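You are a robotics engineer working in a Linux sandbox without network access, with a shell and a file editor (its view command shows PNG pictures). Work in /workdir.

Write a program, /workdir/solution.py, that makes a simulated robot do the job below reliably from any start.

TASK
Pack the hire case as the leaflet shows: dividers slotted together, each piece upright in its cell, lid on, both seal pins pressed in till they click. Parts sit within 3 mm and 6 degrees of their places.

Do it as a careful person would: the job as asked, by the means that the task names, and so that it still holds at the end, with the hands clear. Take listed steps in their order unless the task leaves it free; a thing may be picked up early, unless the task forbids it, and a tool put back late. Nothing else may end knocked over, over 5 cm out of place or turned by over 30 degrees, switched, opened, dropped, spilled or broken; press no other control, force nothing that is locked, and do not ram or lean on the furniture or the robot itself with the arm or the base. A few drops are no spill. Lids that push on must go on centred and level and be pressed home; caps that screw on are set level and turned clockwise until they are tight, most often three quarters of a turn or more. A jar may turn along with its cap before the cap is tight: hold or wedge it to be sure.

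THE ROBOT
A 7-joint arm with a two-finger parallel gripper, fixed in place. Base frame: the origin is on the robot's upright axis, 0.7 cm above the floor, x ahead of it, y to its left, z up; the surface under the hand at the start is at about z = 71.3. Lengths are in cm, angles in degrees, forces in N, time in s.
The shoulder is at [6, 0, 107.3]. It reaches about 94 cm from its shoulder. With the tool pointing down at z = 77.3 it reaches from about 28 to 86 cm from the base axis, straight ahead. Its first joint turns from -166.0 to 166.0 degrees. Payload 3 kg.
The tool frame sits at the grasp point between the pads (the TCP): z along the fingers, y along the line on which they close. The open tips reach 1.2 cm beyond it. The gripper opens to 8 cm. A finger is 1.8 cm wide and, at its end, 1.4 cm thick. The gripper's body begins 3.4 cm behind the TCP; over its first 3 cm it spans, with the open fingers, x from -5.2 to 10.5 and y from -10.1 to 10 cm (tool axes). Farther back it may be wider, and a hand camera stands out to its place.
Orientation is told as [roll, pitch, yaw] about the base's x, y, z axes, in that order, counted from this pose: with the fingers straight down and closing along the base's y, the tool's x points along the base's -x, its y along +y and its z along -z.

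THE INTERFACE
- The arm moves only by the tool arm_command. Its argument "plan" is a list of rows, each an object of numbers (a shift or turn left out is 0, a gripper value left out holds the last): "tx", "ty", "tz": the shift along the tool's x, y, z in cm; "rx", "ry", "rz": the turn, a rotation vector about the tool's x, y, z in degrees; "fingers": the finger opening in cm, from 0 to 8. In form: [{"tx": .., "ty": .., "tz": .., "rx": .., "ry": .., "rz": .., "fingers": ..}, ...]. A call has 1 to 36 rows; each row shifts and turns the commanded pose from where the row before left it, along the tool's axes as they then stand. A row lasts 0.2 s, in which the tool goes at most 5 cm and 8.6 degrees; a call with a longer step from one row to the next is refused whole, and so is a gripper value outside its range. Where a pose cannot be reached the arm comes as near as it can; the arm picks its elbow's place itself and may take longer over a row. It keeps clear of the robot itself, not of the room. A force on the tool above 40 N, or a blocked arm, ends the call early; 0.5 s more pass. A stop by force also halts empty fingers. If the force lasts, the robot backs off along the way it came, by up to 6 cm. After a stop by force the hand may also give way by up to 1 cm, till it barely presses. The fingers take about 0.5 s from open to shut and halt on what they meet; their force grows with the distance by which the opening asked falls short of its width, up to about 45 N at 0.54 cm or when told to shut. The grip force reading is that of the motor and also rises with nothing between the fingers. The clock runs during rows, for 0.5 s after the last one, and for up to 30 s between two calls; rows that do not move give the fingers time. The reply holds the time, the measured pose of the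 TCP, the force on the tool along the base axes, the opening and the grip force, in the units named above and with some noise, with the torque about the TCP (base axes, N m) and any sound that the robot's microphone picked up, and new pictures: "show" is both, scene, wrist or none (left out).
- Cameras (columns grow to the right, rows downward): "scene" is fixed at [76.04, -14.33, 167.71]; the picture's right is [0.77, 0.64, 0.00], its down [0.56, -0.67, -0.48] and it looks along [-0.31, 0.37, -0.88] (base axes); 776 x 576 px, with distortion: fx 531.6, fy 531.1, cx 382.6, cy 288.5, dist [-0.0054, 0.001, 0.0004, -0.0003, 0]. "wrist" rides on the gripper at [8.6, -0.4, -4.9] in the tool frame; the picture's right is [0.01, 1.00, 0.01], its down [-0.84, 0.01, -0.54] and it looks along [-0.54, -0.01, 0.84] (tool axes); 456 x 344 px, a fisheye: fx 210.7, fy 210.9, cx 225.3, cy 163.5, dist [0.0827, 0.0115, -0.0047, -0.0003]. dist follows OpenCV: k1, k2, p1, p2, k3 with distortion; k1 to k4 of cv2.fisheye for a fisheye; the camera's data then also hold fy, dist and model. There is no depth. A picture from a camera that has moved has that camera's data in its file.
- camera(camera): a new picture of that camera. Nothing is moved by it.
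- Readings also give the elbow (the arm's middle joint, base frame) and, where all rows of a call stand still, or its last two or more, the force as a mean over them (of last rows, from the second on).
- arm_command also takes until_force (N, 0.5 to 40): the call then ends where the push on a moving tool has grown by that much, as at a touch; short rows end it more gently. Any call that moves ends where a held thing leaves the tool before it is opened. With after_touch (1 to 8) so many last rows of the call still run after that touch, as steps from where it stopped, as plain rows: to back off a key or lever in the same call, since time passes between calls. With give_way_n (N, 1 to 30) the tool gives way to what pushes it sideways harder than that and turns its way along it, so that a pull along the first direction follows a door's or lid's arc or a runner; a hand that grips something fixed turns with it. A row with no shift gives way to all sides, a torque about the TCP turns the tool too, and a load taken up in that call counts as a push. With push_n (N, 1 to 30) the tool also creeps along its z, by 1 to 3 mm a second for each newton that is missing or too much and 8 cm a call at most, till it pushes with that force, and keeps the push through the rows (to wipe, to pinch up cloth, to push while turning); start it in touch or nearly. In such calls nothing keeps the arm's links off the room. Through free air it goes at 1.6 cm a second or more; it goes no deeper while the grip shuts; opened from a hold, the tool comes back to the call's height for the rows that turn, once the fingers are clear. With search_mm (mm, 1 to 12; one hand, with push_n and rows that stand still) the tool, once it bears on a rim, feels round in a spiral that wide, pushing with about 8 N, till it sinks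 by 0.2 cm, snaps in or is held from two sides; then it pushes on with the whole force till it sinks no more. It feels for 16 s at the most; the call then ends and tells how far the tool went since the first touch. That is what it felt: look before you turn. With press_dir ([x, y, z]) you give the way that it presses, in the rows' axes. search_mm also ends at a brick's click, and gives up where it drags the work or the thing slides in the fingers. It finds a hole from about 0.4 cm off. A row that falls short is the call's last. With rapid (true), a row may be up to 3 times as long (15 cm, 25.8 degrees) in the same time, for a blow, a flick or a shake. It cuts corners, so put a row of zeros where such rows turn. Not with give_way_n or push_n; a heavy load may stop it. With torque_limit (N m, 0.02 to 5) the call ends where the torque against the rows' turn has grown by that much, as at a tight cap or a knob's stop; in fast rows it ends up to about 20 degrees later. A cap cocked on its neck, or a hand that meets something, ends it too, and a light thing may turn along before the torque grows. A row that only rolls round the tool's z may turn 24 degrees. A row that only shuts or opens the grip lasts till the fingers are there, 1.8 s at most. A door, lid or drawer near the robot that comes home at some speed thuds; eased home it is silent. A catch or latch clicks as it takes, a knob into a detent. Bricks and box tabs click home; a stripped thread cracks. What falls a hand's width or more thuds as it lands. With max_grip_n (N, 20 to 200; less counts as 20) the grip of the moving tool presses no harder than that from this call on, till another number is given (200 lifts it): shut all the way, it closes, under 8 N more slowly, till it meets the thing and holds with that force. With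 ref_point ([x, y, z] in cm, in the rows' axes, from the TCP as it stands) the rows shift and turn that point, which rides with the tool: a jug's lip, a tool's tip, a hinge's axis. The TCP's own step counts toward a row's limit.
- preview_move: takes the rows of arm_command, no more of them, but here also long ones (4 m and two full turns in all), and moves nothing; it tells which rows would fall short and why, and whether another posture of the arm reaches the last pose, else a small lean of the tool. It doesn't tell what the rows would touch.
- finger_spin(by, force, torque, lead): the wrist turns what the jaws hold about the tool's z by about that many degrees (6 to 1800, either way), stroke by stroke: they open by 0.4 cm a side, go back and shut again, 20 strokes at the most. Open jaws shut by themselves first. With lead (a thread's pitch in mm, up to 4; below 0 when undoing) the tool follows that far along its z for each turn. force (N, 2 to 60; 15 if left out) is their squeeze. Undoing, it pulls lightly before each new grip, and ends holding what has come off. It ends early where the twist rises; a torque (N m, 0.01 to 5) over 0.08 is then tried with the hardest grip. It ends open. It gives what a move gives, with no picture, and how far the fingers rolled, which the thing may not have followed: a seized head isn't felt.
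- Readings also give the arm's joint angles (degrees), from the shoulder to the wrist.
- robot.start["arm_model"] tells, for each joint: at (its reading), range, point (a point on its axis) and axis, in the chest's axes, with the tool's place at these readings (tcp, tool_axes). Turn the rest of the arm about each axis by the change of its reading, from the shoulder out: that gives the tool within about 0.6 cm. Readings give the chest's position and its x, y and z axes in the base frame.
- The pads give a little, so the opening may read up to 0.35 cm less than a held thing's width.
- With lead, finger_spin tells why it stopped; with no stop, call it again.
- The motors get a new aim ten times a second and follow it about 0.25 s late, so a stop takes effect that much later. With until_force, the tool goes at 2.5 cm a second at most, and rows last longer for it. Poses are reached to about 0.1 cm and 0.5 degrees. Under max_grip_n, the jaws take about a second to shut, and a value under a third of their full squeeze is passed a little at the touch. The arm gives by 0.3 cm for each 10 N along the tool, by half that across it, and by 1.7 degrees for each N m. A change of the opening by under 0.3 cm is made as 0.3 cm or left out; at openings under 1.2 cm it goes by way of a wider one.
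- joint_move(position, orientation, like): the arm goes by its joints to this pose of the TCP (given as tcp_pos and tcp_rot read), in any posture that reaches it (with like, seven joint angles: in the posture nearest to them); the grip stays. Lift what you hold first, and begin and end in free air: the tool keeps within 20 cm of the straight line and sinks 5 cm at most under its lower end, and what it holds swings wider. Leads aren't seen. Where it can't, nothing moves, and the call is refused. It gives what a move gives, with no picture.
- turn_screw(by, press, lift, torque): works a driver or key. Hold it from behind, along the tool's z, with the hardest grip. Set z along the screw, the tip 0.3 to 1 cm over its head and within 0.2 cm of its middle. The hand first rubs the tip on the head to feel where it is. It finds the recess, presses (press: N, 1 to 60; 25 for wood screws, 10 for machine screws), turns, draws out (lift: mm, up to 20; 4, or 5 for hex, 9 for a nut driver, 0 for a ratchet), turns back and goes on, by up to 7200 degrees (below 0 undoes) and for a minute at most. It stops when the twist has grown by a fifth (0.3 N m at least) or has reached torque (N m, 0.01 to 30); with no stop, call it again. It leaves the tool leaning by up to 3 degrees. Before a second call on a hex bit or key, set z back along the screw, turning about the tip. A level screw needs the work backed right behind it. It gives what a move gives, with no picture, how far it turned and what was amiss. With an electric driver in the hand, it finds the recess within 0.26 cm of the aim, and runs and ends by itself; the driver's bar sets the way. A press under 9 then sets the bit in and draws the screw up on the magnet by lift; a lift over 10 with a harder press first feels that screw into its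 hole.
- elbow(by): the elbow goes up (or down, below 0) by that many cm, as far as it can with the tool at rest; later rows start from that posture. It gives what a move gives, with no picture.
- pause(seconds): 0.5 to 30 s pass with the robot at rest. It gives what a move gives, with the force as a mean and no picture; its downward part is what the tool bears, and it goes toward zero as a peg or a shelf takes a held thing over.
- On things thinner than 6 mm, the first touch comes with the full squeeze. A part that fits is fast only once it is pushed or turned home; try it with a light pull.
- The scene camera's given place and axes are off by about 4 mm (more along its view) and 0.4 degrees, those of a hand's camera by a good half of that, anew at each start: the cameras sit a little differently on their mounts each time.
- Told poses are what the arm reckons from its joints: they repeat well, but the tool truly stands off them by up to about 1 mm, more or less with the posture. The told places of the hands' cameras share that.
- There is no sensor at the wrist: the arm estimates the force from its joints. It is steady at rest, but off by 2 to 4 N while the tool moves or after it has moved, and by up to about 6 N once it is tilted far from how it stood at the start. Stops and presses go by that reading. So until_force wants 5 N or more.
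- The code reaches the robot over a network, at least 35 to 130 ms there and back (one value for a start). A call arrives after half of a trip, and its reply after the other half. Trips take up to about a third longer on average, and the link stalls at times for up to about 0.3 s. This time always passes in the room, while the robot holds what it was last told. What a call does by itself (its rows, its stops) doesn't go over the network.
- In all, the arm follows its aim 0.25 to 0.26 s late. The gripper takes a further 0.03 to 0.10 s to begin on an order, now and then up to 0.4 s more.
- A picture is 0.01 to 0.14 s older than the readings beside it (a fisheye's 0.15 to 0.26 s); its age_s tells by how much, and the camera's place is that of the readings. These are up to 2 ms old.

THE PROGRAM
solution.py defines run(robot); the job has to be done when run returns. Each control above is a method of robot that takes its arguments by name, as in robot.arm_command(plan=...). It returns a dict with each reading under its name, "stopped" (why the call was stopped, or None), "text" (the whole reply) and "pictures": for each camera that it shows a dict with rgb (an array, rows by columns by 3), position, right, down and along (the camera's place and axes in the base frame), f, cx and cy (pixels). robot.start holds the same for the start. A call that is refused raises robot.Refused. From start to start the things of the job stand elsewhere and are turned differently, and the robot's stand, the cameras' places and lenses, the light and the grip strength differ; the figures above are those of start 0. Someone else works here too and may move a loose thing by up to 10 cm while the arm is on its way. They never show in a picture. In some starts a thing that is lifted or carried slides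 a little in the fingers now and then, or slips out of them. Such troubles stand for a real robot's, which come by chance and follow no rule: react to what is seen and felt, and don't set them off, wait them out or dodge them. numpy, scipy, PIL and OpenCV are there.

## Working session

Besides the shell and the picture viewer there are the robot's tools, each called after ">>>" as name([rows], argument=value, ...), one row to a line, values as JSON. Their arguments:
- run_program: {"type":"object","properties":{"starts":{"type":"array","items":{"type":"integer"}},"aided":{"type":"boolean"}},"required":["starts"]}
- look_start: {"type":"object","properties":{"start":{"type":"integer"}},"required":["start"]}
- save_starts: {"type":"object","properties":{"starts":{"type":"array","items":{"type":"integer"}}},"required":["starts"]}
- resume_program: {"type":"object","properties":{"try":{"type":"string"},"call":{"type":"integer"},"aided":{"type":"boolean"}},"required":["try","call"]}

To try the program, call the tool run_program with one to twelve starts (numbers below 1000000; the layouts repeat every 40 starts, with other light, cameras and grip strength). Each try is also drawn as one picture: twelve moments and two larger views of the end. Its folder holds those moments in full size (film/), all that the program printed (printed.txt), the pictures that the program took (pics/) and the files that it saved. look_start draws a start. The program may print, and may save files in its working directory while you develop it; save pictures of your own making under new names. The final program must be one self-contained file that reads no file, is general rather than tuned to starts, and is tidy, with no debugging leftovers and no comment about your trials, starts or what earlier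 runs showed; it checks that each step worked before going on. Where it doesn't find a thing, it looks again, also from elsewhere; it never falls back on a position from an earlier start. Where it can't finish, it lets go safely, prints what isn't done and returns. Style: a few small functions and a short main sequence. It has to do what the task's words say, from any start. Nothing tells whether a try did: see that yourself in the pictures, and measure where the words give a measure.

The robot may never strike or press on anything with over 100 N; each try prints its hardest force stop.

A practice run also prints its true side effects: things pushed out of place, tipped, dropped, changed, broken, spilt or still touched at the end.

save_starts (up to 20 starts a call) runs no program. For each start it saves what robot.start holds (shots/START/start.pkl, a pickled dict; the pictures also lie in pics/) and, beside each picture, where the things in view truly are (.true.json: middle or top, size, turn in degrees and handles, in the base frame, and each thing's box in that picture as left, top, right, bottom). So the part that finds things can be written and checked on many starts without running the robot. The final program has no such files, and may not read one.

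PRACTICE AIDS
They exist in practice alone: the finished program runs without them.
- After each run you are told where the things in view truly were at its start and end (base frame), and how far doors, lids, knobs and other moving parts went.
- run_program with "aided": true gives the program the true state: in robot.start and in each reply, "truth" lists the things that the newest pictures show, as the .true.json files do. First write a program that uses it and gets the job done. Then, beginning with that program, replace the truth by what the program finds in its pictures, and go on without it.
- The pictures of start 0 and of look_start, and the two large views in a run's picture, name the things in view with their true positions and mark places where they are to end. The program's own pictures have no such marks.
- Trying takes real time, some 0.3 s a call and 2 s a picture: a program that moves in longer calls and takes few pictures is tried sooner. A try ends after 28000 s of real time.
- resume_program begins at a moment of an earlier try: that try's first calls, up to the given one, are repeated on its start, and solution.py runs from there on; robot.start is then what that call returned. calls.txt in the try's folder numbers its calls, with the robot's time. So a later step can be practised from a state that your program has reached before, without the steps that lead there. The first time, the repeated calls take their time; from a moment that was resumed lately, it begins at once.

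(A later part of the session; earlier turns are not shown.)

```bash
cd /workdir && cat src/a_base.py src/a_fit.py src/e_bench.py
```

```text
"""Packs the hire case: dividers, twelve pieces, the lid and both seal pins.

Lengths are in cm and angles in degrees. The parts' sizes are nominal ones; they are
multiplied by a scale that is measured on the case.
"""
from contextlib import suppress
from dataclasses import dataclass, field, replace
from itertools import chain, islice, product

import cv2
import numpy as np
from scipy import ndimage
from scipy.optimize import least_squares
from scipy.spatial.transform import Rotation

X, Y, Z = np.eye(3)

# The robot.
DOWN = np.diag([-1.0, 1.0, -1.0])
SHOULDER = np.array([6.0, 0.0, 107.3])
WRIST_BEHIND, WRIST_ASIDE, WRIST_REACH = 20.7, 8.8, (21.5, 71.5)
YAW_RANGE = (-95.0, 185.0)      # in which the hand turns easily, against the arm's heading
TIP, FINGER_WIDTH, FINGER_THICKNESS = 1.2, 1.8, 1.4
ROUGH_WORK_HEIGHT = 72.0

# The parts. The case's frame lies on the mat under its middle, with x along the case.
MAT_SIZE, MAT_THICKNESS = np.array([84.8, 33.6]), 0.6
CELL, WALL, FLOOR = 6.0, 0.3, 0.4
RIM = np.array([12.15, 9.15, 4.4])
LEDGE = np.array([12.75, 9.75, 3.2])
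LUG = np.array([15.8, 1.5, 3.2])
HOLE_X, HOLE_RADIUS = 14.65, 0.4


class Trouble(Exception):
    """A step didn't work out."""


class NoRoom(Trouble):
    """The hand can't get to a thing as it is."""


# ---------------------------------------------------------------- geometry

def unit(v):
    return v / np.maximum(np.linalg.norm(v, axis=-1, keepdims=True), 1e-9)


def norm(v):
    return np.linalg.norm(v, axis=-1)


def flat(v):
    return v * [1.0, 1.0, 0.0]


def turn(vector):
    """The matrix of a rotation vector."""
    return cv2.Rodrigues(np.radians(np.asarray(vector, float)))[0]


def turn_vector(matrix):
    return Rotation.from_matrix(matrix).as_rotvec(degrees=True)


def swing(a, b):
    """The shortest rotation vector that takes direction a to direction b."""
    axis = np.cross(a, b)
    return unit(axis) * np.degrees(np.arctan2(norm(axis), a @ b))


def heading(v):
    return np.degrees(np.arctan2(v[1], v[0]))


def towards(yaw):
    return turn(yaw * Z)[:, 0]


def wrap(angle, period=360.0):
    return (angle + period / 2) % period - period / 2


@dataclass
class Pose:
    """A place and axes; pose @ pose composes, pose(points) maps points out of the frame."""
    p: np.ndarray
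    R: np.ndarray = field(default_factory=lambda: np.eye(3))

    def __call__(self, points):
        return self.p + np.asarray(points) @ self.R.T

    def __matmul__(self, other):
        return Pose(self(other.p), self.R @ other.R)

    def local(self, points):
        return (points - self.p) @ self.R

    def inverse(self):
        return Pose(-self.p @ self.R, self.R.T)

    def shifted(self, by):
        return Pose(self.p + by, self.R)

    def nudged(self, step):
        """Shifted by step[:3] and turned by step[3:6], in its own axes."""
        return self @ Pose(np.asarray(step[:3], float), turn(step[3:6]))

    def step_to(self, other):
        """The step by which this pose is nudged to the other."""
        return np.r_[self.local(other.p), turn_vector(self.R.T @ other.R)]

    @property
    def yaw(self):
        return heading(self.R[:, 0])


def grid(xs, ys, z=0.0):
    """Points on a level plane, as rows (y) by columns (x) by 3."""
    x, y = np.meshgrid(xs, ys)
    return np.stack([x, y, np.full(x.shape, z)], -1)


# ---------------------------------------------------------------- pictures

def sample(image, pixels):
    """The image's values at pixels of any shape, interpolated."""
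    spots = pixels.reshape(-1, 2).astype(np.float32)
    padded = np.pad(spots, ((0, -len(spots) % 512 or 512), (0, 0))).reshape(-1, 512, 2)
    values = cv2.remap(image, padded, None, cv2.INTER_LINEAR, borderMode=cv2.BORDER_REPLICATE)
    values = values.reshape((-1,) + image.shape[2:])[:len(spots)]
    return values.reshape(pixels.shape[:-1] + image.shape[2:])


class View:
    """A picture with its camera. Colours are logarithms, so that light only adds to them."""

    def __init__(self, picture, mount=None, tool=None, opening=None):
        self.data, self.tool = picture, tool
        self.mount = np.zeros(6) if mount is None else mount
        axes = np.array([picture["right"], picture["down"], picture["along"]]).T
        self.told = Pose(np.array(picture["position"]), Rotation.from_matrix(axes).as_matrix())
        self.colour = cv2.GaussianBlur(np.log(picture["rgb"].astype(np.float32) + 12), (0, 0), 0.6)
        self.clear = self._clear_pixels(opening)

    @property
    def camera(self):
        return self.told.nudged(self.mount)

    def project(self, points):
        x, y, z = np.moveaxis(self.camera.local(points), -1, 0)
        data, k = self.data, self.data["dist"]
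        r = np.hypot(x, y) + 1e-9
        if data["model"] == "fisheye":
            t = np.minimum(np.arctan2(r, z), 1.5)
            gain = t * np.polyval([k[3], k[2], k[1], k[0], 1], t * t) / r
        else:
            t = np.minimum(r / np.maximum(z, 1e-3), 1.5)
            gain = t * np.polyval([k[4], k[1], k[0], 1], t * t) / r
        return np.stack([data["f"] * gain * x + data["cx"], data["fy"] * gain * y + data["cy"]], -1)

    def shows(self, pixels):
        return sample(self.clear, pixels) > 0.99

    def blot(self, mask, points):
        """Zeroes the mask where the convex hull of the points appears."""
        hull = cv2.convexHull(np.round(self.project(points)).astype(np.int32))
        cv2.fillConvexPoly(mask, hull, 0)

    def _clear_pixels(self, opening):
        """1 where the picture shows the room: not its border, its black corners or the hand."""
        dark = cv2.blur(self.data["rgb"].max(2), (5, 5)) < 12
        patches = ndimage.label(dark)[0]
        corners = patches[[0, 0, -1, -1], [0, -1, 0, -1]]
        mask = np.float32(~(dark & np.isin(patches, corners)))
        if self.tool is not None:
            for solid in hand_solids(opening):
                self.blot(mask, self.tool(solid))
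        return cv2.erode(mask, np.ones((9, 9)), borderValue=0)


def box_corners(xs, ys, zs):
    return np.array(list(product(xs, ys, zs)), float)


def hand_solids(opening):
    """Convex pieces of the fingers and of the palm, in the tool's frame."""
    solids = [box_corners((-2.4, 2.4), (y, y + 2), (-3.4, -7)) for y in range(-10, 10, 2)]
    for side in (-1, 1):
        inner = opening / 2 - 0.1
        tip = box_corners((-1, 1), side * (inner + np.array([0, 1.7])), (TIP, -0.9))
        root = box_corners((-1.2, 1.2), side * (inner + np.array([0, 2.9])), (-2.4, -3.8))
        solids += [tip, np.vstack([tip[1::2], root])]
    return solids


# ---------------------------------------------------------------- the arm

def hand(yaw, pitch=0.0):
    """The tool's axes with the camera facing yaw; pitch raises the camera's side."""
    return turn(yaw * Z) @ turn(pitch * Y) @ DOWN


def outward(point):
    return heading(point - SHOULDER)


def polar(pose):
    """A tool pose as heading, radius, height, the hand's own yaw and its lean."""
    azimuth = outward(pose.p)
    axes = turn(-azimuth * Z) @ pose.R
    lean = swing(-Z, axes[:, 2])
    middle = np.mean(YAW_RANGE)
    yaw = wrap(heading(-(turn(-lean) @ axes)[:, 0]) - middle) + middle
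    return np.array([azimuth, norm(flat(pose.p - SHOULDER)), pose.p[2], yaw, *lean[:2]])


def from_polar(values):
    azimuth, radius, height, yaw, *lean = values
    return Pose(flat(SHOULDER) + radius * towards(azimuth) + height * Z,
                turn(azimuth * Z) @ turn([*lean, 0]) @ hand(yaw))


def stretch(pose):
    """The distance from the shoulder to the wrist."""
    along = pose.R[:, 2]
    behind = pose.p - WRIST_BEHIND * along - SHOULDER
    return norm(behind - WRIST_ASIDE * unit(behind - (behind @ along) * along))


def strain(pose):
    """How awkward a pose is for the arm: 0 in the middle of its ranges, infinite beyond them."""
    yaw, length = polar(pose)[3], stretch(pose)
    if not WRIST_REACH[0] < length < WRIST_REACH[1]:
        return np.inf
    return max(YAW_RANGE[0] - yaw, yaw - YAW_RANGE[1], 0) / 10 + abs(yaw - np.mean(YAW_RANGE)) / 400


def within_reach(pose):
    """The pose, moved towards or away from the robot as far as the arm's length asks."""
    out = towards(outward(pose.p))
    for _ in range(60):
        excess = stretch(pose) - np.clip(stretch(pose), *WRIST_REACH)
        if abs(excess) < 0.01:
            break
        pose = pose.shifted(-excess * out)
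    return pose


def straight(start, end, step):
    """Poses along a straight line, one for each row."""
    spin = turn_vector(start.R.T @ end.R)
    count = int(max(norm(end.p - start.p) / step, norm(spin) / min(8.0, 8 * step))) + 1
    return [Pose(start.p + t * (end.p - start.p), start.R @ turn(t * spin))
            for t in np.arange(1, count + 1) / count]


def sweep(start, end):
    """Poses on an arc round the robot, on which the last joint stays in its range."""
    a, b = polar(start), polar(end)
    change = b - a
    way = norm([np.radians(change[0]) * max(a[1], b[1]), change[1], change[2]])
    spin = abs(change[0] + change[3]) + norm(change[4:])
    count = int(max(way / 4.4, spin / 7.8)) + 1
    knots = [within_reach(from_polar(a + change * i / count)) for i in range(1, count)]
    return [pose for p, q in zip([start] + knots, knots + [end]) for pose in straight(p, q, 4.9)]


def rows_through(poses):
    names = ("tx", "ty", "tz", "rx", "ry", "rz")
    return [dict(zip(names, a.step_to(b).tolist())) for a, b in zip(poses, poses[1:])]


def squeeze(width):
    """The opening to ask for in order to hold a thing of this width."""
    return max(0.4 * width - 0.1, 0.03)


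class Arm:
    """Moves the tool by absolute poses and keeps the latest readings."""

    def __init__(self, robot):
        self.robot = robot
        self.mount = np.zeros(6)        # correction of the hand camera's told pose
        self._read(robot.start)
        self.aim = self.pose
        self.eye = self.pose.local(np.array(robot.start["pictures"]["wrist"]["position"]))

    def _read(self, reply):
        self.reply, self.opening = reply, reply["width"]
        turned = Rotation.from_euler("xyz", reply["tcp_rot"], degrees=True).as_matrix()
        self.pose = Pose(np.array(reply["tcp_pos"], float), turned @ DOWN)

    def _command(self, name, **arguments):
        try:
            self._read(getattr(self.robot, name)(**arguments))
        except self.robot.Refused as refusal:
            raise Trouble(str(refusal)) from refusal

    def view(self):
        return View(self.reply["pictures"]["wrist"], self.mount, self.pose, self.opening)

    def follow(self, poses, fingers=None, show="none", until_force=None):
        """Runs through the poses. Returns False where a touch, as asked for, ended that early."""
        guard = {"until_force": until_force} if until_force else {}
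        for first in range(0, len(poses), 36):
            start, part = self.aim, poses[first:first + 36]
            rows = rows_through([start] + part)
            if fingers is not None:
                rows[0]["fingers"] = float(np.clip(fingers, 0, 8))
            self._command("arm_command", plan=rows, show="none" if poses[first + 36:] else show, **guard)
            self.aim = part[-1]
            if "as much as was asked" in (self.reply["stopped"] or ""):
                way = unit(self.aim.p - start.p)
                nearest = min([start] + part, key=lambda pose: norm(pose.step_to(self.pose)))
                self.aim = nearest.shifted((self.pose.p - nearest.p) @ way * way)
                return False
            self._check_stop()
        return True

    def trim(self):
        """Draws the reckoned aim towards the measured pose; for an arm at rest in free air."""
        error = self.aim.step_to(self.pose)
        self.aim = self.aim.nudged(error if norm(error[:3]) > 0.3 or norm(error[3:]) > 1 else 0.3 * error)

    def grip(self, *openings):
        """Moves the fingers through the openings, one for each row."""
        rows = [{"fingers": float(min(opening, 8))} for opening in openings + openings[-1:] * 2]
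        self._command("arm_command", plan=rows)
        self._check_stop()

    def close_on(self, width):
        """Comes up to a thing of this width before squeezing it, so that the pads don't strike it."""
        near = width + 0.05
        squeezes = np.arange(near, max(squeeze(width) + 0.3, near - 1), -0.32)
        self.grip(*np.arange(near, self.opening - 0.3, 0.6)[::-1], near, *squeezes, squeeze(width))

    def _check_stop(self):
        if self.reply["stopped"] or "out of reach" in self.reply["text"]:
            self.aim = self.pose
            raise Trouble(self.reply["stopped"] or "a pose is out of reach")

    def feel(self, pose, force=7, step=0.5):
        """Goes slowly towards the pose. Returns whether it got there without meeting anything."""
        return self.follow(straight(self.aim, pose, step), until_force=force)

    def shift(self, by, step=0.7):
        self.follow(straight(self.aim, self.aim.shifted(by), step))

    def sink(self, depth, force=6, step=0.2):
        """Goes down until it meets something, by the depth at most. Returns whether it did."""
        return not self.feel(self.aim.shifted(-depth * Z), force, step)

    def is_wound_up(self):
        return abs(self.reply["joint angles"][2]) > 80

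    def unwind(self, pose):
        """Goes to the pose with the elbow over the arm's line again; the hand needs room for that."""
        angles = Rotation.from_matrix(pose.R @ DOWN).as_euler("xyz", degrees=True)
        self._command("joint_move", position=pose.p.tolist(), orientation=angles.tolist(),
                      like=[float(outward(pose.p)), 0, 0, 110, 0, 70, 0])
        self.aim = self.pose

    def route(self, pose, height):
        """Poses that lead up to the height, across and down to the pose."""
        if norm(flat(pose.p - self.aim.p)) < 1.5 and norm(turn_vector(self.aim.R.T @ pose.R)) < 5:
            return straight(self.aim, pose, 2.5)
        up = within_reach(self.aim.shifted(max(height - self.aim.p[2], 0) * Z))
        over = within_reach(pose.shifted(max(height - pose.p[2], 0) * Z))
        return straight(self.aim, up, 2.5) + sweep(up, over) + straight(over, pose, 2.0)

    def can_follow(self, poses):
        knots = poses[::-(len(poses) // 36 + 1)][::-1]
        return "would fall short" not in self.robot.preview_move(plan=rows_through([self.aim] + knots))

    def vantages(self, target, distance, yaw, slant):
        """Poses whose camera looks down on the target, those nearest to the yaw and slant first."""
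        for extra, aside, ahead in product((0, 8, -8, 16, -16, 24, 32, 40), (0, 30, -30), (28, 38, 18)):
            facing = outward(target) + yaw + aside
            ray = turn(facing * Z) @ turn(-(slant + extra) * Y) @ -Z
            axes = hand(facing, ahead - slant - extra)
            yield Pose(target - distance * ray - axes @ self.eye, axes)


# ---------------------------------------------------------------- fitting models to pictures
< truncated lines 386-520 >
...ee)) < 0.9) / max(in_view, 12))


def best_fit(views, guesses, model, doubt, spans):
    return max((refine(views, guess, model, doubt, spans) for guess in guesses), key=lambda fit: fit.support)


# ---------------------------------------------------------------- keeping clear of things

TRAVEL_HEIGHT = 15.0
DETOUR = 20.0       # the cost of a grasp that only serves to move a thing to where it can be taken
STORE = np.array([-27.6, -9.9, 0.0])      # the middle of the dividers' clips, which are part of the mat
HOLDERS = np.array([[-3.38, -12.1, 0.0], [3.38, -12.1, 0.0]])       # and so are two tubes for the pins


@dataclass
class Grasp:
    frame: Pose         # the thing's pose
    grip: Pose          # the tool's pose in that frame
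    width: float
    slack: float        # by how much the fingers open wider
    cost: float = 0.0
    thing: object = None

    @property
    def pose(self):
        return self.frame @ self.grip

    @property
    def opening(self):
        return self.width + self.slack


def hand_boxes(opening):
    """The hand as boxes in the tool's frame, by their ranges in x, y and z; the fingers' come first."""
    inner = opening / 2
    finger = [(0.9, FINGER_THICKNESS, (-0.5, TIP)), (1.0, 1.8, (-1.2, -0.5)), (1.1, 2.3, (-2, -1.2)), (1.1, 2.7, (-3.7, -2))]
    boxes = [[(-half, half), sorted([side * inner, side * (inner + thick)]), zs]
             for half, thick, zs in finger for side in (-1, 1)]
    return np.array(boxes + [[(-2.2, 2.2), (-10.1, 10.1), (-5, -3.6)], [(-3.2, 3.2), (-10.1, 10.1), (-11, -5)],
                             [(-5.3, 11.4), (-2.5, 2.5), (-11, -5.1)], [(-5.5, 5.5), (-5.5, 5.5), (-28, -11)]])


def wrist_gap(pose, cloud, ground):
    """How far the wrist and the forearm's end beside it stay off the points and the ground."""
    along = pose.R[:, 2]
    axle = unit(np.cross(towards(outward(pose.p)) - 0.3 * Z, along))
    wrist = pose.p - WRIST_BEHIND * along - WRIST_ASIDE * np.cross(along, axle)
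    return min(norm(cloud - centre).min(initial=centre[2] - ground) - 6 for centre in (wrist, wrist + 11 * axle))


def gaps(pose, opening, cloud, ground):
    """How far each finger and the hand's body, which is given extra room, stay off the points and the ground."""
    boxes = hand_boxes(opening)
    points = pose.local(cloud[norm(cloud - pose([0, 0, -8])) < 23])
    out = np.abs(points[:, None] - boxes.mean(2)) - np.ptp(boxes, axis=2) / 2
    lowest = pose.p[2] + np.sum(np.min(boxes * pose.R[2, :, None], 2), 1)
    free = np.minimum(np.min(norm(out.clip(0)) + out.max(2).clip(None, 0), 0, initial=9.0), 4 * (lowest - ground))
    return np.array([free[:8:2].min(), free[1:8:2].min(), min(free[8:].min() - 0.3, wrist_gap(pose, cloud, ground))])


def block_cloud(x, y, z):
    """Points on the sides and the top of a block that stands round the origin."""
    xs, ys = (np.linspace(-half, half, int(half / 0.3) + 2) for half in (x, y))
    top = grid(xs, ys, z)
    border = np.vstack([top[0], top[-1], top[:, 0], top[:, -1]])
    return np.vstack([top[::2, ::2].reshape(-1, 3)] + [border - drop * Z for drop in np.arange(0, z, 1.25)])


def cup_cloud(cup, scale):
    height = cup.kind.height
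    rings = [ring(CUP_RADIUS, z, 24) for z in np.linspace(0.5, height, 5)] + [ring(1.0, height, 6)]
    return cup.pose(scale * np.vstack(rings))


class Bench:
    """What is known of the things on the table, and the moves that keep clear of them."""

    def __init__(self, robot):
        self.arm = Arm(robot)
        self.scale = 1.0
        self.mat = self.case = self.leaflet = self.lid = None
        self.dividers, self.cups, self.pins = [], [], []        # the loose ones
        self.packed = set()                     # the kinds and cells of the cups in the case
        self.held = None                        # the grasp of what is in the hand
        self.tried = []                         # the tool poses chosen since the last part was packed
        self.last_trouble = "a part isn't seen in its place"

    @property
    def store(self):
        return self.mat @ Pose(self.scale * STORE)

    def obstacles(self, but=None):
        scale = self.scale
        parts = [self.store(scale * (block_cloud(0.5, 5.8, CLIP_HEIGHT) + x * X)) for x in (CLIP_X, -CLIP_X)]
        parts += [self.mat(scale * (block_cloud(*HOLDER) + foot)) for foot in HOLDERS]
        parts += [pin(solid) for pin in self.pins for solid in pin_solids(scale)]
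        if self.case:
            parts += [self.case(scale * block_cloud(*size)) for size in (RIM, LEDGE, LUG)]
        if self.lid:
            parts += [self.lid(scale * block_cloud(*size)) for size in (LID, HANDLE, (*LUG[:2], TAB_THICKNESS))]
        if self.leaflet:
            width, height = LEAFLET_SIZE
            parts += [self.leaflet(grid(np.arange(-1.5, width + 2) - width / 2, np.arange(height), 0.3).reshape(-1, 3))]
        parts += [d.pose(scale * block_cloud(d.length / 2, WALL / 2, DIVIDER_HEIGHT))
                  for d in self.dividers if d is not but]
        cups = self.cups + [Cup(kind, self.at(x, y, FLOOR)) for kind, x, y in self.packed]
        return np.vstack(parts + [cup_cloud(cup, scale) for cup in cups])

    def ground(self, point):
        return on_ground(point, self.mat, self.scale)

    def at(self, x, y, z=0.0, yaw=0.0):
        """A pose that is given in the case's frame and in nominal lengths."""
        return self.case.nudged([*self.scale * np.array([x, y, z]), 0, 0, yaw])

    def route(self, pose):
        """The lowest way to the pose on which the hand stays clear."""
        cloud = self.obstacles()
        cloud = cloud[cloud[:, 2] > self.mat.p[2] + TRAVEL_HEIGHT - 6]
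        for height in self.mat.p[2] + TRAVEL_HEIGHT + np.array([0, 5, 10, 16]):
            poses = self.arm.route(pose, height)
            if all(gaps(step, 8, cloud, 0).min() > 1 for step in poses if step.p[2] > height - 0.1):
                break
        return poses

    def go(self, pose, fingers=None):
        self.arm.follow(self.route(pose), fingers)

    def look_from(self, pose, fingers=None):
        self.arm.follow(self.route(pose) + [pose] * 2, fingers, show="wrist")
        self.arm.trim()
        return self.arm.view()

    def look_at(self, target, distance, yaw=0, slant=4):
        """A view of the target, with the fingers out of the way; the yaw counts from the arm's heading."""
        cloud, fingers = self.obstacles(), None if self.held else 8
        if self.arm.is_wound_up() and not self.held:
            in_the_open = from_polar([outward(self.mat.p), 42, self.mat.p[2] + 35, 0, 0, 0])
            with suppress(Trouble):
                self.arm.follow(self.arm.route(in_the_open, self.mat.p[2] + 22))
            self.arm.unwind(in_the_open)
            print("  unwound", self.arm.reply["joint angles"])  #D
        for pose in self.arm.vantages(target, distance, yaw, slant):
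            if strain(pose) < 1.2 and gaps(pose, 8, cloud, self.mat.p[2] + 7).min() > 2:
                return self.look_from(pose, fingers)
        return self.look_from(within_reach(Pose(target + 28 * Z, hand(outward(target)))), fingers)

    def free_spots(self):
        """Level frames on the mat with room round them, turned every way, and how unhandy each is."""
        cloud = self.obstacles()
        for spot in self.mat(self.scale * grid(np.arange(-16, 37, 4), np.arange(-11, 12, 3.6))).reshape(-1, 3):
            room = norm(flat(cloud - spot)).min()
            for yaw in range(0, 360 * (room > 4), 30):
                yield Pose(spot, turn(yaw * Z)), 10 / room + abs(norm(flat(spot - SHOULDER)) - 48) / 15

    def choose(self, grasps, room, least=0.05, but=None):
        """The cheapest grasp in reach with the least gap round the hand; less than room counts against it."""
        def effort(grasp):
            pose = grasp.pose
            repeats = sum(norm(pose.p - old.p) + 3 * np.abs(pose.R - old.R).max() < 1 for old in self.tried)
            return grasp.cost + strain(pose) + repeats

        cloud, rated = self.obstacles(but), []
        for cost, grasp in sorted(((effort(grasp), grasp) for grasp in grasps), key=lambda pair: pair[0]):
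            if cost == np.inf or len(rated) >= 12 and cost > rated[11][0]:
                break
            free = gaps(grasp.pose, grasp.opening, cloud, self.ground(grasp.pose.p)[2])
            if free[:2].min() > least and free[2] > 0.05:
                cost += 3 * np.sum(np.maximum(1 - free / room, 0) ** 2)
                rated = sorted(rated + [(cost, grasp)], key=lambda pair: pair[0])
        for _, grasp in rated[:12]:
            if self.arm.can_follow(self.route(grasp.pose)):
                self.tried.append(grasp.pose)
                return grasp
        raise NoRoom("the hand has no room")

    def above(self, pose, height=TRAVEL_HEIGHT):
        return within_reach(pose.shifted((self.mat.p[2] + height - pose.p[2]) * Z))

    def lower(self, pose):
        """Feels its way down to the pose, making up for the arm's lag on the last stretch."""
        arm = self.arm
        if not arm.feel(pose.shifted(2 * Z)):
            return False
        return arm.feel(pose.shifted(0.7 * flat(arm.aim.p - arm.pose.p)), step=0.3)

    def reach(self, pose):
        if not self.lower(pose) and self.arm.pose.p[2] > pose.p[2] + 0.35:
            raise Trouble("something is in the hand's way")

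    def take(self, grasp):
        """Goes down on a thing from above and closes on it."""
        arm = self.arm
        self.reach(grasp.pose)
        self.held = grasp
        arm.close_on(grasp.width)
        if not self.holding() or arm.opening > 1.1 * grasp.width + 0.15:
            raise Trouble("the fingers missed")
        error = grasp.pose.inverse() @ arm.pose
        kept = Pose(error.p * [1, 0, 1], turn(turn_vector(error.R) * Y))    # the pads square up the rest
        self.held = replace(grasp, grip=grasp.grip @ kept)

    def draw_in(self, size):
        """Brings a thing that was taken at the mat's edge in over the mat, as far as there is room, and rights it."""
        frame, cloud = self.held.frame, self.obstacles()
        if not -1.8 < past_mat(frame.p, self.mat, self.scale) < 4.5:
            return
        axes = turn(swing(frame.R[:, 2], Z) * (lean(frame) < 45)) @ frame.R
        steps = [step for step in grid(*[np.arange(-6, 7)] * 2, MAT_THICKNESS).reshape(-1, 3)
                 if all(norm(flat(cloud - frame.p - share * step)).min() > size + 0.4 for share in (0.4, 0.7, 1))]
        costs = [max(past_mat(frame.p + step, self.mat, self.scale) + 2.2, 0) + norm(step) / 5 for step in steps]
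        with suppress(NoRoom):
            self.held = self.choose([replace(self.held, frame=Pose(frame.p + step, axes), cost=cost)
                                     for step, cost in zip(steps, costs)], 1.0)
            print("  drawn in", self.case.R.T @ (self.held.frame.p - frame.p))  #D
            self.arm.feel(self.arm.aim.shifted(0.9 * Z))
            self.arm.feel(self.held.pose.shifted(0.3 * Z))

    def lift(self):
        """Raises what was taken, but lets go of it where it is caught on something."""
        if not self.arm.feel(within_reach(self.arm.aim.shifted(3 * Z)), 8):
            self.release(self.held.slack)
            raise Trouble("a part is caught")

    def holding(self):
        return self.arm.opening > squeeze(self.held.width) + 0.1 and "left the tool" not in self.arm.reply["text"]

    def load(self):
        """The pose of the thing in the hand."""
        return self.arm.pose @ self.held.grip.inverse()

    def set_down(self, place, gap=0.4, force=6):
        """Lowers the thing in the hand until it rests. Returns how far over its place that is."""
        if self.lower((place @ self.held.grip).shifted(gap * Z)):
            self.arm.sink(gap + 0.8, force, 0.15)
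        print("  down", place.local(self.load().p), turn_vector(place.R.T @ self.load().R), self.arm.opening)  #D
        return self.load().p[2] - place.p[2]

    def release(self, slack=1.2):
        width, self.held = max(self.held.width, self.arm.opening), None
        self.arm.grip(width + min(slack, 0.4), width + slack)
        self.arm.shift(3 * Z)

    def let_go(self):
        """Puts what is still in the hand down at its grasp's frame, and raises the hand."""
        if self.held and self.holding() and norm(self.arm.pose.p - self.held.pose.p) > 0.5:
            self.go(self.above(self.held.pose, 12))
            self.set_down(self.held.frame, 1.2)
        if self.held:
            self.release(self.held.slack)
        self.go(self.above(self.arm.aim, max(TRAVEL_HEIGHT, self.arm.aim.p[2] - self.mat.p[2])))

    def put_aside(self, then):
        """Sets the thing in the hand down on a free spot with room for the next grasp, whose frame tells its attitude."""
        places = [(spot @ then.frame, cost) for spot, cost in self.free_spots()]
        place = self.choose([replace(then, frame=at, cost=cost + min(strain(at @ self.held.grip), 3)) for at, cost in places], 2).frame
        self.tried.pop()
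        turns = {by: Pose(place.p, turn(by * Z) @ place.R) for by in range(-180, 180, 15)}
        self.held = self.choose([replace(self.held, frame=at, slack=1.6, cost=abs(by) / 30) for by, at in turns.items()], 0.1, -1)
        print("  aside", self.case.local(self.held.frame.p), polar(self.held.pose).round())  #D
        self.lift()
        self.let_go()
        return place

    def press(self, spot, proud, force):
        """Presses a thing that stands proud down to the spot with shut fingers. Returns what is left, and any sound."""
        arm = self.arm
        home = min((spot @ Pose(TIP * Z, hand(yaw)) for yaw in (0, 180)), key=strain)
        self.go(home.shifted((proud + 4) * Z), fingers=0)
        self.lower(home.shifted((proud + 0.6) * Z))
        arm.sink(proud + 2, force, 0.15)
        left, sound = arm.pose.p[2] - home.p[2], str(arm.reply.get("heard"))
        print("  pressed", home.local(arm.pose.p), sound)  #D
        arm.shift(4 * Z)
        return left, sound

    def track_case(self, views):
        """Updates the case's pose; where the views don't show it at its place, looks for it from higher up."""
        model = case_model(self.scale)
        fit = refine(views, self.case, model, (0.3, 0.3, 0, 0, 0, 1), (5, 3, 2))
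        if norm(fit.pose.p - self.case.p) > 0.12 or fit.support < 0.6: print("  track", self.case.local(fit.pose.p), round(fit.pose.yaw - self.case.yaw, 2), round(fit.support, 2))  #D
        if fit.support < 0.55:
            views = [self.look_at(self.case.p, 36), self.look_at(self.case.p, 28, 90)]
            fit = best_fit(views, [self.case, spot_case(views, self.case)], model, (1, 1, 0, 0, 0, 3), (8, 5, 3, 2))
            print("  track again", self.case.local(fit.pose.p), round(fit.pose.yaw - self.case.yaw, 2), round(fit.support, 2))  #D
        if fit.support < 0.4:
            raise Trouble("the case isn't to be seen")
        self.case = fit.pose
```

```bash
cd /workdir && cat src/g_dividers.py src/z_main.py src/f_case.py
```

```text
# ---------------------------------------------------------------- step 2: the dividers

DIVIDER_PLACES = [(LONG, 0, 3, 0), (LONG, 0, -3, 0), (SHORT, 0, 0, 90), (SHORT, -6, 0, 90), (SHORT, 6, 0, 90)]
PINCH_FROM_END, SCOOP_FROM_END = 2.25, 0.9


def across(pose, divider):
    return abs(pose.local(divider.pose.p)[1])


def survey_store(bench):
    """Finds the lid and the loose dividers. One that is hidden by a fallen one is kept while its board shows."""
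    scale, store = bench.scale, bench.store

    def look(frame, x, y, distance, yaw=90, slant=4):
        target = frame([x, y, 0])
        return bench.look_at(target, distance, wrap(frame.yaw + yaw - outward(target) - 45) + 45, slant)

    views = [look(store, 0, y, distance) for y, distance in ((18, 28), (3, 23), (-5, 23), (-12, 23))]
    bench.lid = find_lid(views[:2], store @ Pose(18 * Y), scale).pose
    kept = [d for d in bench.dividers if not d.fallen and board_share(views[1:], d, scale) > 0.88]
    fresh = [*find_dividers(views[1:], store, (-26, 20), (-17, 17), scale),
             *find_dividers(views[:3], bench.lid @ Pose(scale * LID[2] * Z), (-15, 15), (-10, 10), scale)]
    spot = spot_fallen(views, store, fresh + kept, scale)
    fresh = [divider for divider in fresh if not spot or across(spot, divider) > 2.5]
    bench.dividers = fresh + [old for old in kept if all(across(old.pose, new) > 0.8 for new in fresh)]
    if spot:
        views += [look(spot, 0, 0, 19)] + [look(spot, -6 * side, 0, 21, 90 - 90 * side, 35) for side in (1, -1)]
        fallen = fit_fallen(views, spot, bench.dividers, scale)
        print("  fallen", fallen.length, bench.case.local(fallen.pose.p), round(lean(fallen.pose)), round(board_share(views[-3:], fallen, scale), 2))  #D
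        bench.dividers += [fallen] * int(board_share(views[-3:], fallen, scale) > 0.8)
    print("store", bench.case.local(bench.lid.p), [(d.length, *bench.case.local(d.pose.p).round(1).tolist()) for d in bench.dividers], len(fresh))  #D


def shove_cost(bench, frame, x, limit):
    """What it takes to push a divider so far that it can be grasped at x; best away from the case."""
    beyond = abs(x) - limit
    return (beyond > 0.01) * (DETOUR + beyond / 2 + 2 * (x * frame.R[:, 0] @ bench.mat.R[:, 0] > 0))


def pinches(bench, divider):
    """Grasps of the top edge: best near the middle, worst where the fingers can't follow it into the case."""
    scale, end = bench.scale, bench.scale * divider.length / 2
    for x in np.r_[0, np.arange(end - PINCH_FROM_END + 4.2, 0.5, -0.3)]:
        inside = min(x, end - PINCH_FROM_END)
        at_slot = abs(wrap(inside - end, scale * CELL) - scale * WALL) < 1.5
        hindered = at_slot and divider.length == SHORT
        height = scale * DIVIDER_HEIGHT + TIP - (1.2 if hindered else 1.8)
        for side, yaw, slack in product((1, -1), (0, 180), (1.3, 0.7, 0.45)):
            cost = inside / 8 + 2 * hindered + at_slot + 0.3 / slack + 2 * shove_cost(bench, divider.pose, side * x, inside)
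            yield Grasp(divider.pose, Pose(np.array([side * x, 0, height]), hand(yaw)), WALL, slack, cost, divider)


def scoops(bench, divider):
    """Grasps from above that take in both long edges of a fallen divider, in a level frame on its lower one."""
    height, limit = bench.scale * DIVIDER_HEIGHT, bench.scale * divider.length / 2 - SCOOP_FROM_END
    pose = divider.pose.nudged([0, 0, height, 180, 0, 0]) if lean(divider.pose) > 120 else divider.pose
    pose = pose.nudged([0, 0, 0, 0, 0, 180 * (pose.R[2, 1] > 0)])
    rise, span = height * pose.R[2, 2], -height * pose.R[2, 1]
    frame = pose.nudged([0, 0, 0, heading([rise, span]), 0, 0])
    others = frame.local(bench.obstacles(but=divider))
    taken_in = others[(np.abs(others[:, 1] - span / 2) < span / 2 + 0.7) & (others[:, 2] > min(rise, 0) + 0.4), 0]
    for x, side, yaw, slack in product(np.arange(limit + 4.2, 0, -0.3), (1, -1), (0, 180), (1.4, 0.7)):
        grip = Pose(np.array([side * x, span / 2, min(rise, 0) + TIP + 0.3]), hand(yaw))
        cost = 8 + min(x, limit) / 5 + 0.5 / slack + shove_cost(bench, frame, side * x, limit)
        if np.all(np.abs(taken_in - side * x) > FINGER_WIDTH / 2 + 0.3):
            yield Grasp(frame, grip, span + WALL * abs(rise) / height, slack, cost, divider)


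def shove_divider(bench, grasp, distance):
    """Pushes a divider along its length towards a grasp, so that its end stands out from its neighbours."""
    arm, divider, scale = bench.arm, grasp.thing, bench.scale
    pose = divider.pose.nudged([0, 0, 0, 0, 0, 180 * (divider.pose.local(grasp.pose.p)[0] < 0)])
    x, way = distance - scale * divider.length / 2 - FINGER_THICKNESS, towards(pose.yaw)
    pushes = [Grasp(Pose(pose([x, 0, share * DIVIDER_HEIGHT]), turn(pose.yaw * Z)), Pose(y * Y + 0.6 * Z, hand(yaw)),
                    0, 0, abs(share - 0.75) + abs(y))
              for share, y, yaw in product(np.arange(0.15, 1, 0.15), (0, 0.5, -0.5), (90, 270))]
    end = bench.choose(pushes, 0.3, -0.2, but=divider).pose
    start = end.shifted(-(distance + 1.4) * way)
    bench.go(bench.above(start, 10), fingers=0)
    if bench.lower(start):
        bench.dividers.remove(divider)
        arm.feel(end, 8, 0.3)
        print("  shoved", distance, pose.local(arm.pose.p) - x * X, arm.reply["ft_force"])  #D
        arm.shift(-0.8 * way, 0.3)
    arm.shift(5 * Z)


def rest_on_lid(bench, roll=0):
    """Gives the divider in the hand a place on the lid: upright or, if held by its edges, to tip off the handle."""
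    width = bench.held.width
    y, z = 5.5, 0.0
    if width > 1:
        y, z = HANDLE[1] + 0.65 * width, HANDLE[2] - LID[2] - 0.65 * np.sqrt(max(DIVIDER_HEIGHT ** 2 - width ** 2, 0))
    place = Pose(bench.scale * np.array([0, -y, LID[2] + max(z, 0)]), turn(roll * X))
    frames = [bench.lid.nudged([0, 0, 0, 0, 0, yaw]) @ place for yaw in (0, 180)]
    bench.held = bench.choose([replace(bench.held, frame=frame, slack=1.4) for frame in frames], 0.1, -1)


def raise_divider(bench, grasp):
    """Takes a fallen divider to the lid. The fingers close towards its lower edge, which rights it if it is steep."""
    arm = bench.arm
    bench.go(bench.above(grasp.pose, 12), fingers=grasp.opening)
    bench.reach(grasp.pose)
    if grasp.width > 2.7 and arm.sink(0.8 * (grasp.width - 2.7)):
        arm.shift(0.15 * Z)
    for opening in np.r_[np.arange(grasp.width, 0.8, -0.6), 0.5]:
        arm.grip(opening)
        print("    scoop", opening, arm.opening, arm.reply["ft_force"])  #D
        if arm.opening > opening + 0.2:
            break
        arm.shift(-0.3 * grasp.frame.R[:, 1] * (opening > 0.8))
    width = arm.opening + 0.3 if arm.opening > 1 else WALL
    arm.close_on(width)
    grip = grasp.frame.inverse() @ arm.pose
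    bench.held = replace(grasp, grip=Pose(grip.p * [1, 0, 1] + width / 2 * Y, grasp.grip.R), width=width)
    bench.dividers.remove(grasp.thing)
    rest_on_lid(bench, -25 * (width < 1 and lean(grasp.thing.pose) > 90))
    bench.lift()
    bench.let_go()


def pinch_divider(bench, grasp):
    """Picks up a standing divider after a close look."""
    divider = grasp.thing
    targets = [grasp.frame([0, 0, DIVIDER_HEIGHT]) - aside * facing_away(grasp.frame).R[:, 1] for aside in (7, 2)]
    views = [bench.look_at(target, 19, polar(grasp.pose)[3], 0) for target in targets]
    fit = refine(views, grasp.frame, divider_model(divider.length, bench.scale), (0.15, 0.2, 0, 0, 0, 1), (3, 2))
    print("divider", divider.length, "grasp", grasp.grip.p, grasp.opening, "relook", grasp.frame.local(fit.pose.p), round(fit.support, 2))  #D
    if fit.support < 0.6 or norm(fit.pose.p - grasp.frame.p) > 0.3:
        raise Trouble("the divider has moved")
    grasp.frame = fit.pose
    bench.go(grasp.pose.shifted(5.5 * Z), fingers=grasp.opening)
    bench.take(grasp)
    bench.dividers.remove(divider)
    rest_on_lid(bench)
    bench.lift()


def take_divider(bench, length):
    """Gets a divider of this length into the hand, first making room or righting one where that is needed."""
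    for _ in range(8):
        survey_store(bench)
        dividers = [divider for divider in bench.dividers if divider.length == length or divider.fallen]
        if not dividers:
            raise Trouble("no such divider is to be seen")
        grasp = bench.choose([grasp for d in dividers for grasp in (scoops if d.fallen else pinches)(bench, d)], 0.6)
        divider = grasp.thing
        beyond = abs(grasp.grip.p[0]) - bench.scale * divider.length / 2 + (SCOOP_FROM_END if divider.fallen else PINCH_FROM_END)
        if divider.fallen or beyond > 0.01: print("  plan", divider.fallen, grasp.grip.p, round(grasp.width, 2), grasp.slack, round(beyond, 1))  #D
        if beyond > 0.01:
            shove_divider(bench, grasp, min(beyond + 1.2, 4.2))
        elif divider.fallen:
            raise_divider(bench, grasp)
        else:
            return pinch_divider(bench, grasp)
    raise Trouble("no divider can be made to stand ready")


def way_in(place, length, scale):
    """A divider's poses on its way past the rim: one corner dips in, moves up to the wall, and the other follows."""
    corner, rim = scale * length / 2, scale * (RIM[2] - FLOOR)
    steps = ((-0.3, 0.8, 4), (-0.3, -0.5, 4), (0.15, -0.5, 2.5), (0.25, -0.5, 0), (0.05, -0.9, 0))
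    return [place.nudged([corner + x, 0, rim + z, 0, tilt, 0]) @ Pose(-corner * X) for x, z, tilt in steps]


def insert_divider(bench, length, x, y, yaw):
    """Lowers the divider in the hand into the case. Returns whether it came to rest with its slots engaged."""
    arm, grip = bench.arm, bench.held.grip
    yaw = min((yaw, yaw + 180), key=lambda angle: strain(bench.at(x, y, FLOOR, angle) @ grip))
    bench.track_case([bench.look_from(Pose(bench.case([0, 0, 17]), bench.at(x, y, 0, yaw).R @ grip.R))])
    place = bench.at(x, y, FLOOR, yaw)
    first, *others = [pose @ grip for pose in way_in(place, length, bench.scale)]
    bench.go(first.shifted(3 * Z))
    bench.lower(first)
    lag = (arm.aim.p - first.p) @ place.R[:, 1] * place.R[:, 1]
    for pose in others:
        arm.feel(pose.shifted(lag), 6, 0.25)
        if arm.reply["stopped"]: print("  caught", place.local(bench.load().p))  #D
    for along in (0.1, -0.2, 0.3, -0.4, 0.2):
        arm.sink(RIM[2])
        print("  down", place.local(bench.load().p), turn_vector(place.R.T @ bench.load().R), arm.opening)  #D
        if place.local(bench.load().p)[2] < 1.5:
            return True
        arm.shift(0.5 * Z + along * place.R[:, 0], 0.25)
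    return False


def bring_divider(bench, length, x, y, yaw):
    take_divider(bench, length)
    if not any(insert_divider(bench, length, x, y, yaw) for _ in range(2)):
        raise Trouble("the divider doesn't go in")
    bench.release()


def divider_is_in(bench, length, x, y, yaw):
    """Looks at a divider's place from above and from the side, and presses it down where it stands proud."""
    model = divider_model(length, bench.scale)
    for _ in range(4):
        top = bench.at(x, y, FLOOR + DIVIDER_HEIGHT, yaw)
        facing = wrap(top.yaw + 90 - outward(top.p) - 45, 180) + 45
        views = [bench.look_at(top.p, 19, facing, slant) for slant in (3, 32)]
        bench.track_case(views)
        place = bench.at(x, y, FLOOR, yaw)
        guesses = [place.nudged([0, 0, z, 0, tilt * z, 0]) for z in (0, 0.5, 1, 1.6) for tilt in (0, 5, -5)][2:]
        fit = best_fit(views, guesses, model, (0.2, 0.2, 0.5, 0, 3, 1), (5, 3, 2))
        print("  seen", place.local(fit.pose.p), turn_vector(place.R.T @ fit.pose.R), round(fit.support, 2))  #D
        if fit.support < 0.6:
            return False
        proud, along = max((place.local(fit.pose(along * X))[2], along) for along in (CELL, -CELL))
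        if proud < 0.2:
            return True
        bench.press(top.nudged([along * (lean(fit.pose) > 1.5), 0, 0, 0, 0, 0]), proud, 15)
    raise Trouble("the divider doesn't go home")


def pack_dividers(bench):
    for place in DIVIDER_PLACES:
        persist(bench, bring_divider, divider_is_in, *place)


# ---------------------------------------------------------------- the job

def persist(bench, bring, is_in, *place, tries=10):
    """Brings a part to its place until it is seen to be there. After trouble, it looks at everything afresh."""
    trouble = None
    for _ in range(tries):
        try:
            if trouble:
                bench.let_go()
            else:
                bring(bench, *place)
            if is_in(bench, *place):
                return bench.tried.clear()
            trouble = None
        except Trouble as error:
            print("TROUBLE", error)  #D
            trouble = bench.last_trouble = error
        bench.cups = []
    raise Trouble(bench.last_trouble)


def withdraw(bench):
    """Leaves the hand empty and clear of the work."""
    for _ in range(3):
        with suppress(Trouble):
            bench.let_go()
            return bench.go(bench.above(bench.arm.aim, 25))


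def run(robot):
    bench = Bench(robot)
    steps = {"measuring the case": study_case, "dividers": pack_dividers, "pieces": pack_cups,
             "lid": close_case, "seal pins": seal_case}
    try:
        for name, step in list(steps.items()):
            step(bench)
            del steps[name]
        print("The case is packed and sealed.")
    except Trouble as trouble:
        print(f"Stopped because {trouble}. Not done: {', '.join(steps)}.")
    if bench.mat:
        bench.let_go(); bench.look_at(bench.case([0, 0, 4]), 30)  #D
        withdraw(bench)


# ---------------------------------------------------------------- step 1: the case

def locate_mat(bench):
    """Finds the mat in the scene camera's picture or, failing that, in views from the hand."""
    arm = bench.arm
    scene = View(arm.robot.camera(camera="scene")["pictures"]["scene"])
    views = [scene]
    for azimuth in (60, 20, -20, -60):
        bench.mat = spot_mat(views, ROUGH_WORK_HEIGHT)
        if bench.mat:
            return scene
        high = from_polar([azimuth, 50, ROUGH_WORK_HEIGHT + 40, 0, 0, 0])
        arm.follow(arm.route(high, high.p[2]) + [high] * 2, show="wrist")
        views.append(arm.view())
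    raise Trouble("the mat isn't to be seen")


def study_case(bench):
    """Measures the case from all sides, which also tells how the hand's camera sits, and feels its floor."""
    arm, model, mount_doubt = bench.arm, case_model(1), (0.2, 0.2, 0.3, 0.3, 0.3, 0.3)
    scene = locate_mat(bench)
    views = [bench.look_at(bench.mat.p, 40, slant=12)]
    bench.mat = spot_mat([scene, *views], ROUGH_WORK_HEIGHT) or bench.mat
    case = refine(views, spot_case(views, bench.mat), model, (1, 1, 1, 0, 0, 3), (6, 4, 2)).pose
    behind = [bench.look_at(bench.mat([12 * side, 26, 8]), 40, 25 * side, 40) for side in (1, -1)]
    bench.leaflet = find_leaflet([scene, *views, *behind], bench.mat)
    for distance, yaw, slant in ((27, -90, 5), (24, 0, 20), (27, 90, 5), (24, 170, 20)):
        views.append(bench.look_at(case([0, 0, 4]), distance, yaw, slant))
    fit = refine(views, case, model, (1, 1, 2, 0, 0, 3, 0.04, *mount_doubt), (8, 5, 3, 2))
    print("case", fit.pose.p, fit.growth, fit.support, arm.mount, "leaflet", fit.pose.local(bench.leaflet.p))  #D
    if fit.support < 0.5:
        arm.mount[:] = 0
        raise Trouble("the case isn't to be seen")
    views += [bench.look_at(fit.pose([13 * side, 0, 4]), 15, -90 * side) for side in (-1, 1)]
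    bench.go(Pose(fit.pose([0, 0, 8]), hand(outward(fit.pose.p))), fingers=0)
    if arm.sink(5.5, step=0.5) or not arm.sink(2.5):
        raise Trouble("the case's floor isn't where it seemed to be")
    case = fit.pose.shifted((arm.pose.p[2] - TIP - FLOOR - fit.pose.p[2]) * Z)
    print("floor", case.p - fit.pose.p, arm.reply["ft_force"])  #D
    arm.shift(7 * Z, 1.5)
    final = refine(views, case, case_model(fit.growth), (0.3, 0.3, 0, 0, 0, 1, 0.01, *mount_doubt), (3, 2, 2))
    bench.case, bench.scale = final.pose, fit.growth * final.growth
    bench.mat = fit_mat(views[:5], bench.mat.shifted((case.p[2] - bench.mat.p[2]) * Z), bench.scale)
    bench.leaflet = find_leaflet([scene, views[0], *behind], bench.mat)
    print("case", bench.case.p, bench.scale, final.support, arm.mount, "mat", bench.case.local(bench.mat.p), "leaflet", bench.case.local(bench.leaflet.p))  #D
    _pk.dump((bench.case.p, bench.case.R, bench.scale, arm.mount), open("cal.pkl", "wb"))  #D
```

```bash
cd /workdir && cat dev/inj.py dev/f.sh; dev/f.sh 021_start25 200 | tail -70
```

```text
# ---- dev: drop injection
_lift = Bench.lift; _count = {}
def lift(bench):
    _lift(bench); arm = bench.arm; thing = bench.held.thing
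    if not hasattr(bench, "rng"):
        bench.rng = rng = np.random.default_rng(int(abs(arm.robot.start["tcp_pos"][0]) * 1000) + SEED)
        bench.when = {"div": [int(rng.integers(5))], "pin": [0, 3], **{k.name: [0] for k in KINDS}}
    rng = bench.rng
    key = "div" if isinstance(thing, Divider) else thing.kind.name if isinstance(thing, Cup) else "pin"
    n = _count[key] = _count.get(key, -1) + 1
    if n in bench.when[key]:
        h = rng.uniform(2, 8)
        if isinstance(thing, Cup):
            if lean(arm.aim) < 170 or not -12 < bench.case.local(arm.aim.p)[1] or polar(arm.aim)[1] > 75: return bench.when[key].append(n + 1)
            arm.feel(Pose(arm.aim.p - 0.3 * Z, min((arm.aim.R @ turn(a * Y) for a in (50, -45)), key=lambda R: stretch(Pose(arm.aim.p, R)))), step=1); arm.grip(8)
        else:
            arm.follow(straight(arm.aim, arm.aim.shifted((h - 3) * Z).nudged([0, rng.normal() * .2, 0, rng.normal() * 2, rng.normal() * 2, rng.normal() * 1]), 1))
            arm.grip(4)
        bench.held = None; print("DROP", key, n, h)
        raise Trouble("dropped")
Bench.lift = lift
SEED = 0
#!/bin/bash
# filtered log
grep -v -E "\]   seen|\]   down|\]    line|\] case|\] floor" /workdir/runs/$1/out.txt | cut -c1-${2:-170}
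[20] store [-29.11   2.71  -0.18] [(23.4, -30.9, -9.3, 0.0), (23.4, -30.9, -11.9, 0.0), (17.4, -31.0, -14.6, 0.0), (17.4, -31.0, -17.2, 0.0), (17.4, -30.7, -21.2, 0.0)] 5
[23] divider 23.4 grasp [-1.53  0.    3.31] 0.75 relook [-0.01 -0.01  0.  ] 0.95
[42]   track [0.12 0.04 0.  ] 0.0 0.88
[46] store [-29.19   2.63  -0.17] [(23.4, -31.0, -9.4, 0.0), (17.4, -31.0, -14.6, 0.0), (17.4, -31.0, -17.2, 0.0), (17.4, -30.7, -21.3, 0.0)] 4
[49] divider 23.4 grasp [-1.53  0.    3.31] 1.0 relook [ 0.01 -0.    0.  ] 0.97
[57] DROP div 1 5.7748530696966895
[57] TROUBLE dropped
[64] store [-29.15   2.63  -0.19] [(23.4, -30.9, -9.7, 1.3), (17.4, -31.0, -14.6, 0.0), (17.4, -31.0, -17.2, 0.0), (17.4, -30.6, -21.2, 0.0)] 4
[67] divider 23.4 grasp [-1.53  0.    3.31] 1.6 relook [ 0.04 -0.02  0.  ] 0.97
[90] store [-29.18   2.67  -0.2 ] [(17.4, -31.0, -14.6, 0.0), (17.4, -30.7, -21.2, 0.0), (17.4, -31.0, -17.2, 0.0)] 3
[93] divider 17.4 grasp [0.   0.   3.31] 1.6 relook [ 0.01 -0.06  0.  ] 1.0
[116] store [-29.2    2.65  -0.18] [(17.4, -31.0, -14.6, 0.0), (17.4, -31.0, -17.2, 0.0)] 2
[119] divider 17.4 grasp [0.   0.   3.31] 1.0 relook [-0.02 -0.03  0.  ] 1.0
[142] store [-29.2    2.71  -0.18] [(17.4, -31.0, -14.5, 0.0)] 1
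[145] divider 17.4 grasp [0.   0.   3.31] 1.6 relook [-0.   -0.07  0.  ] 1.0
[170] cups [('vo', 25.3, -0.1, 0, 0.71), ('vo', 40.0, 7.6, 0, 0.69), ('vo', 18.3, 14.0, 11, 0.66), ('vo', 41.4, -2.6, 12, 0.62), ('sa', 35.0, -1.9, 0, 0.77), ('sa', 23.2, -18.4, 0, 0.72), ('sa', 42.2,
[172] votive glass [25.29 -0.07  0.  ] 0 grasp [68. 49.  0. -0.] 2.6 relook [-0.07 -0.  ] 0.66
[178] DROP votive glass 0 4.391617015065137
[178] TROUBLE dropped
[189]   examined votive glass [26.36 -0.11] 90 0.66 [(0, 51, 0.1), (88, 121, 0.49)]
[189] cups [('vo', 18.3, 14.0, 10, 0.69), ('vo', 40.0, 7.5, 0, 0.69), ('vo', 41.4, -2.8, 12, 0.62), ('vo', 28.3, -3.0, 88, 0.49), ('sa', 35.0, -2.0, 0, 0.78), ('sa', 23.1, -18.4, 0, 0.71), ('sa', 42.1
[191] votive glass [41.35 -2.76 -0.25] 12 grasp [75. 76.  9.  8.] 2.6 relook [-0.1   0.03] 0.59
[195]   drawn in [-3.13 -3.9   0.6 ]
[219] votive glass [18.33 13.96 -0.32] 10 grasp [79. 38.  6. -2.] 2.6 relook [-0. -0.] 0.62
[223]   drawn in [ 1.09 -3.44  0.6 ]
[236] votive glass [40.03  7.52  0.  ] 0 grasp [82. 55. 12. -9.] 2.6 relook [-0.05 -0.08] 0.52
[240]   drawn in [-2.03 -0.93  0.6 ]
[253] votive glass [28.27 -2.95  2.25] 88 grasp [  69. -121.  -24.   15.] 2.6 relook [0.12 0.2 ] 0.44
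[258]   aside [-14.91 -15.48   0.  ] [ 51.  46.  77.  99. -59. -10.]
[273] cups [('vo', -14.7, -15.5, 0, 0.58), ('sa', 35.0, -1.9, 0, 0.8), ('sa', 23.2, -18.3, 0, 0.72), ('sa', 42.2, -11.7, 10, 0.69), ('sa', 35.5, 11.1, 0, 0.65), ('sh', 22.4, -10.4, 0, 0.52), ('sh', 0.
[275] votive glass [-14.74 -15.47   0.  ] 0 grasp [46. 40.  0. -0.] 2.6 relook [-0.04 -0.08] 0.53
[293] cups [('sa', 35.0, -1.9, 0, 0.77), ('sa', 23.1, -18.3, 0, 0.7), ('sa', 42.2, -11.8, 9, 0.69), ('sa', 35.5, 11.1, 0, 0.66), ('sh', 10.2, -16.8, 0, 0.52), ('sh', 0.6, -19.7, 0, 0.52), ('sh', 22.4,
[293] TROUBLE no votive glass is to be seen
[301] cups [('sa', 35.0, -2.0, 0, 0.79), ('sa', 42.2, -11.9, 10, 0.69), ('sa', 23.2, -18.4, 0, 0.67), ('sa', 35.5, 11.1, 0, 0.66), ('sh', 22.5, -10.6, 0, 0.53), ('sh', 10.2, -16.8, 0, 0.52), ('sh', 0.
[301] TROUBLE no votive glass is to be seen
[309] cups [('sa', 35.1, -1.9, 0, 0.79), ('sa', 23.2, -18.4, 0, 0.72), ('sa', 42.2, -11.8, 10, 0.71), ('sa', 35.5, 11.1, 0, 0.66), ('sh', 36.9, -19.3, 0, 0.54), ('sh', 22.4, -10.5, 0, 0.53), ('sh', 0.
[309] TROUBLE no votive glass is to be seen
[317] cups [('sa', 35.0, -1.9, 0, 0.78), ('sa', 42.2, -11.8, 9, 0.71), ('sa', 23.2, -18.4, 0, 0.7), ('sa', 35.5, 11.1, 0, 0.65), ('sh', 22.4, -10.5, 0, 0.52), ('sh', 0.7, -19.7, 0, 0.51), ('sh', 10.3,
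[317] TROUBLE no votive glass is to be seen
[325] cups [('sa', 35.0, -1.9, 0, 0.8), ('sa', 23.2, -18.4, 0, 0.71), ('sa', 42.2, -11.8, 10, 0.71), ('sa', 35.5, 11.1, 0, 0.68), ('sh', 10.3, -16.8, 0, 0.54), ('sh', 22.4, -10.5, 0, 0.54), ('sh', 36.
[325] TROUBLE no votive glass is to be seen
[325] Stopped because no votive glass is to be seen. Not done: pieces, lid, seal pins.
cpu 106 calls 329 pics 133
```

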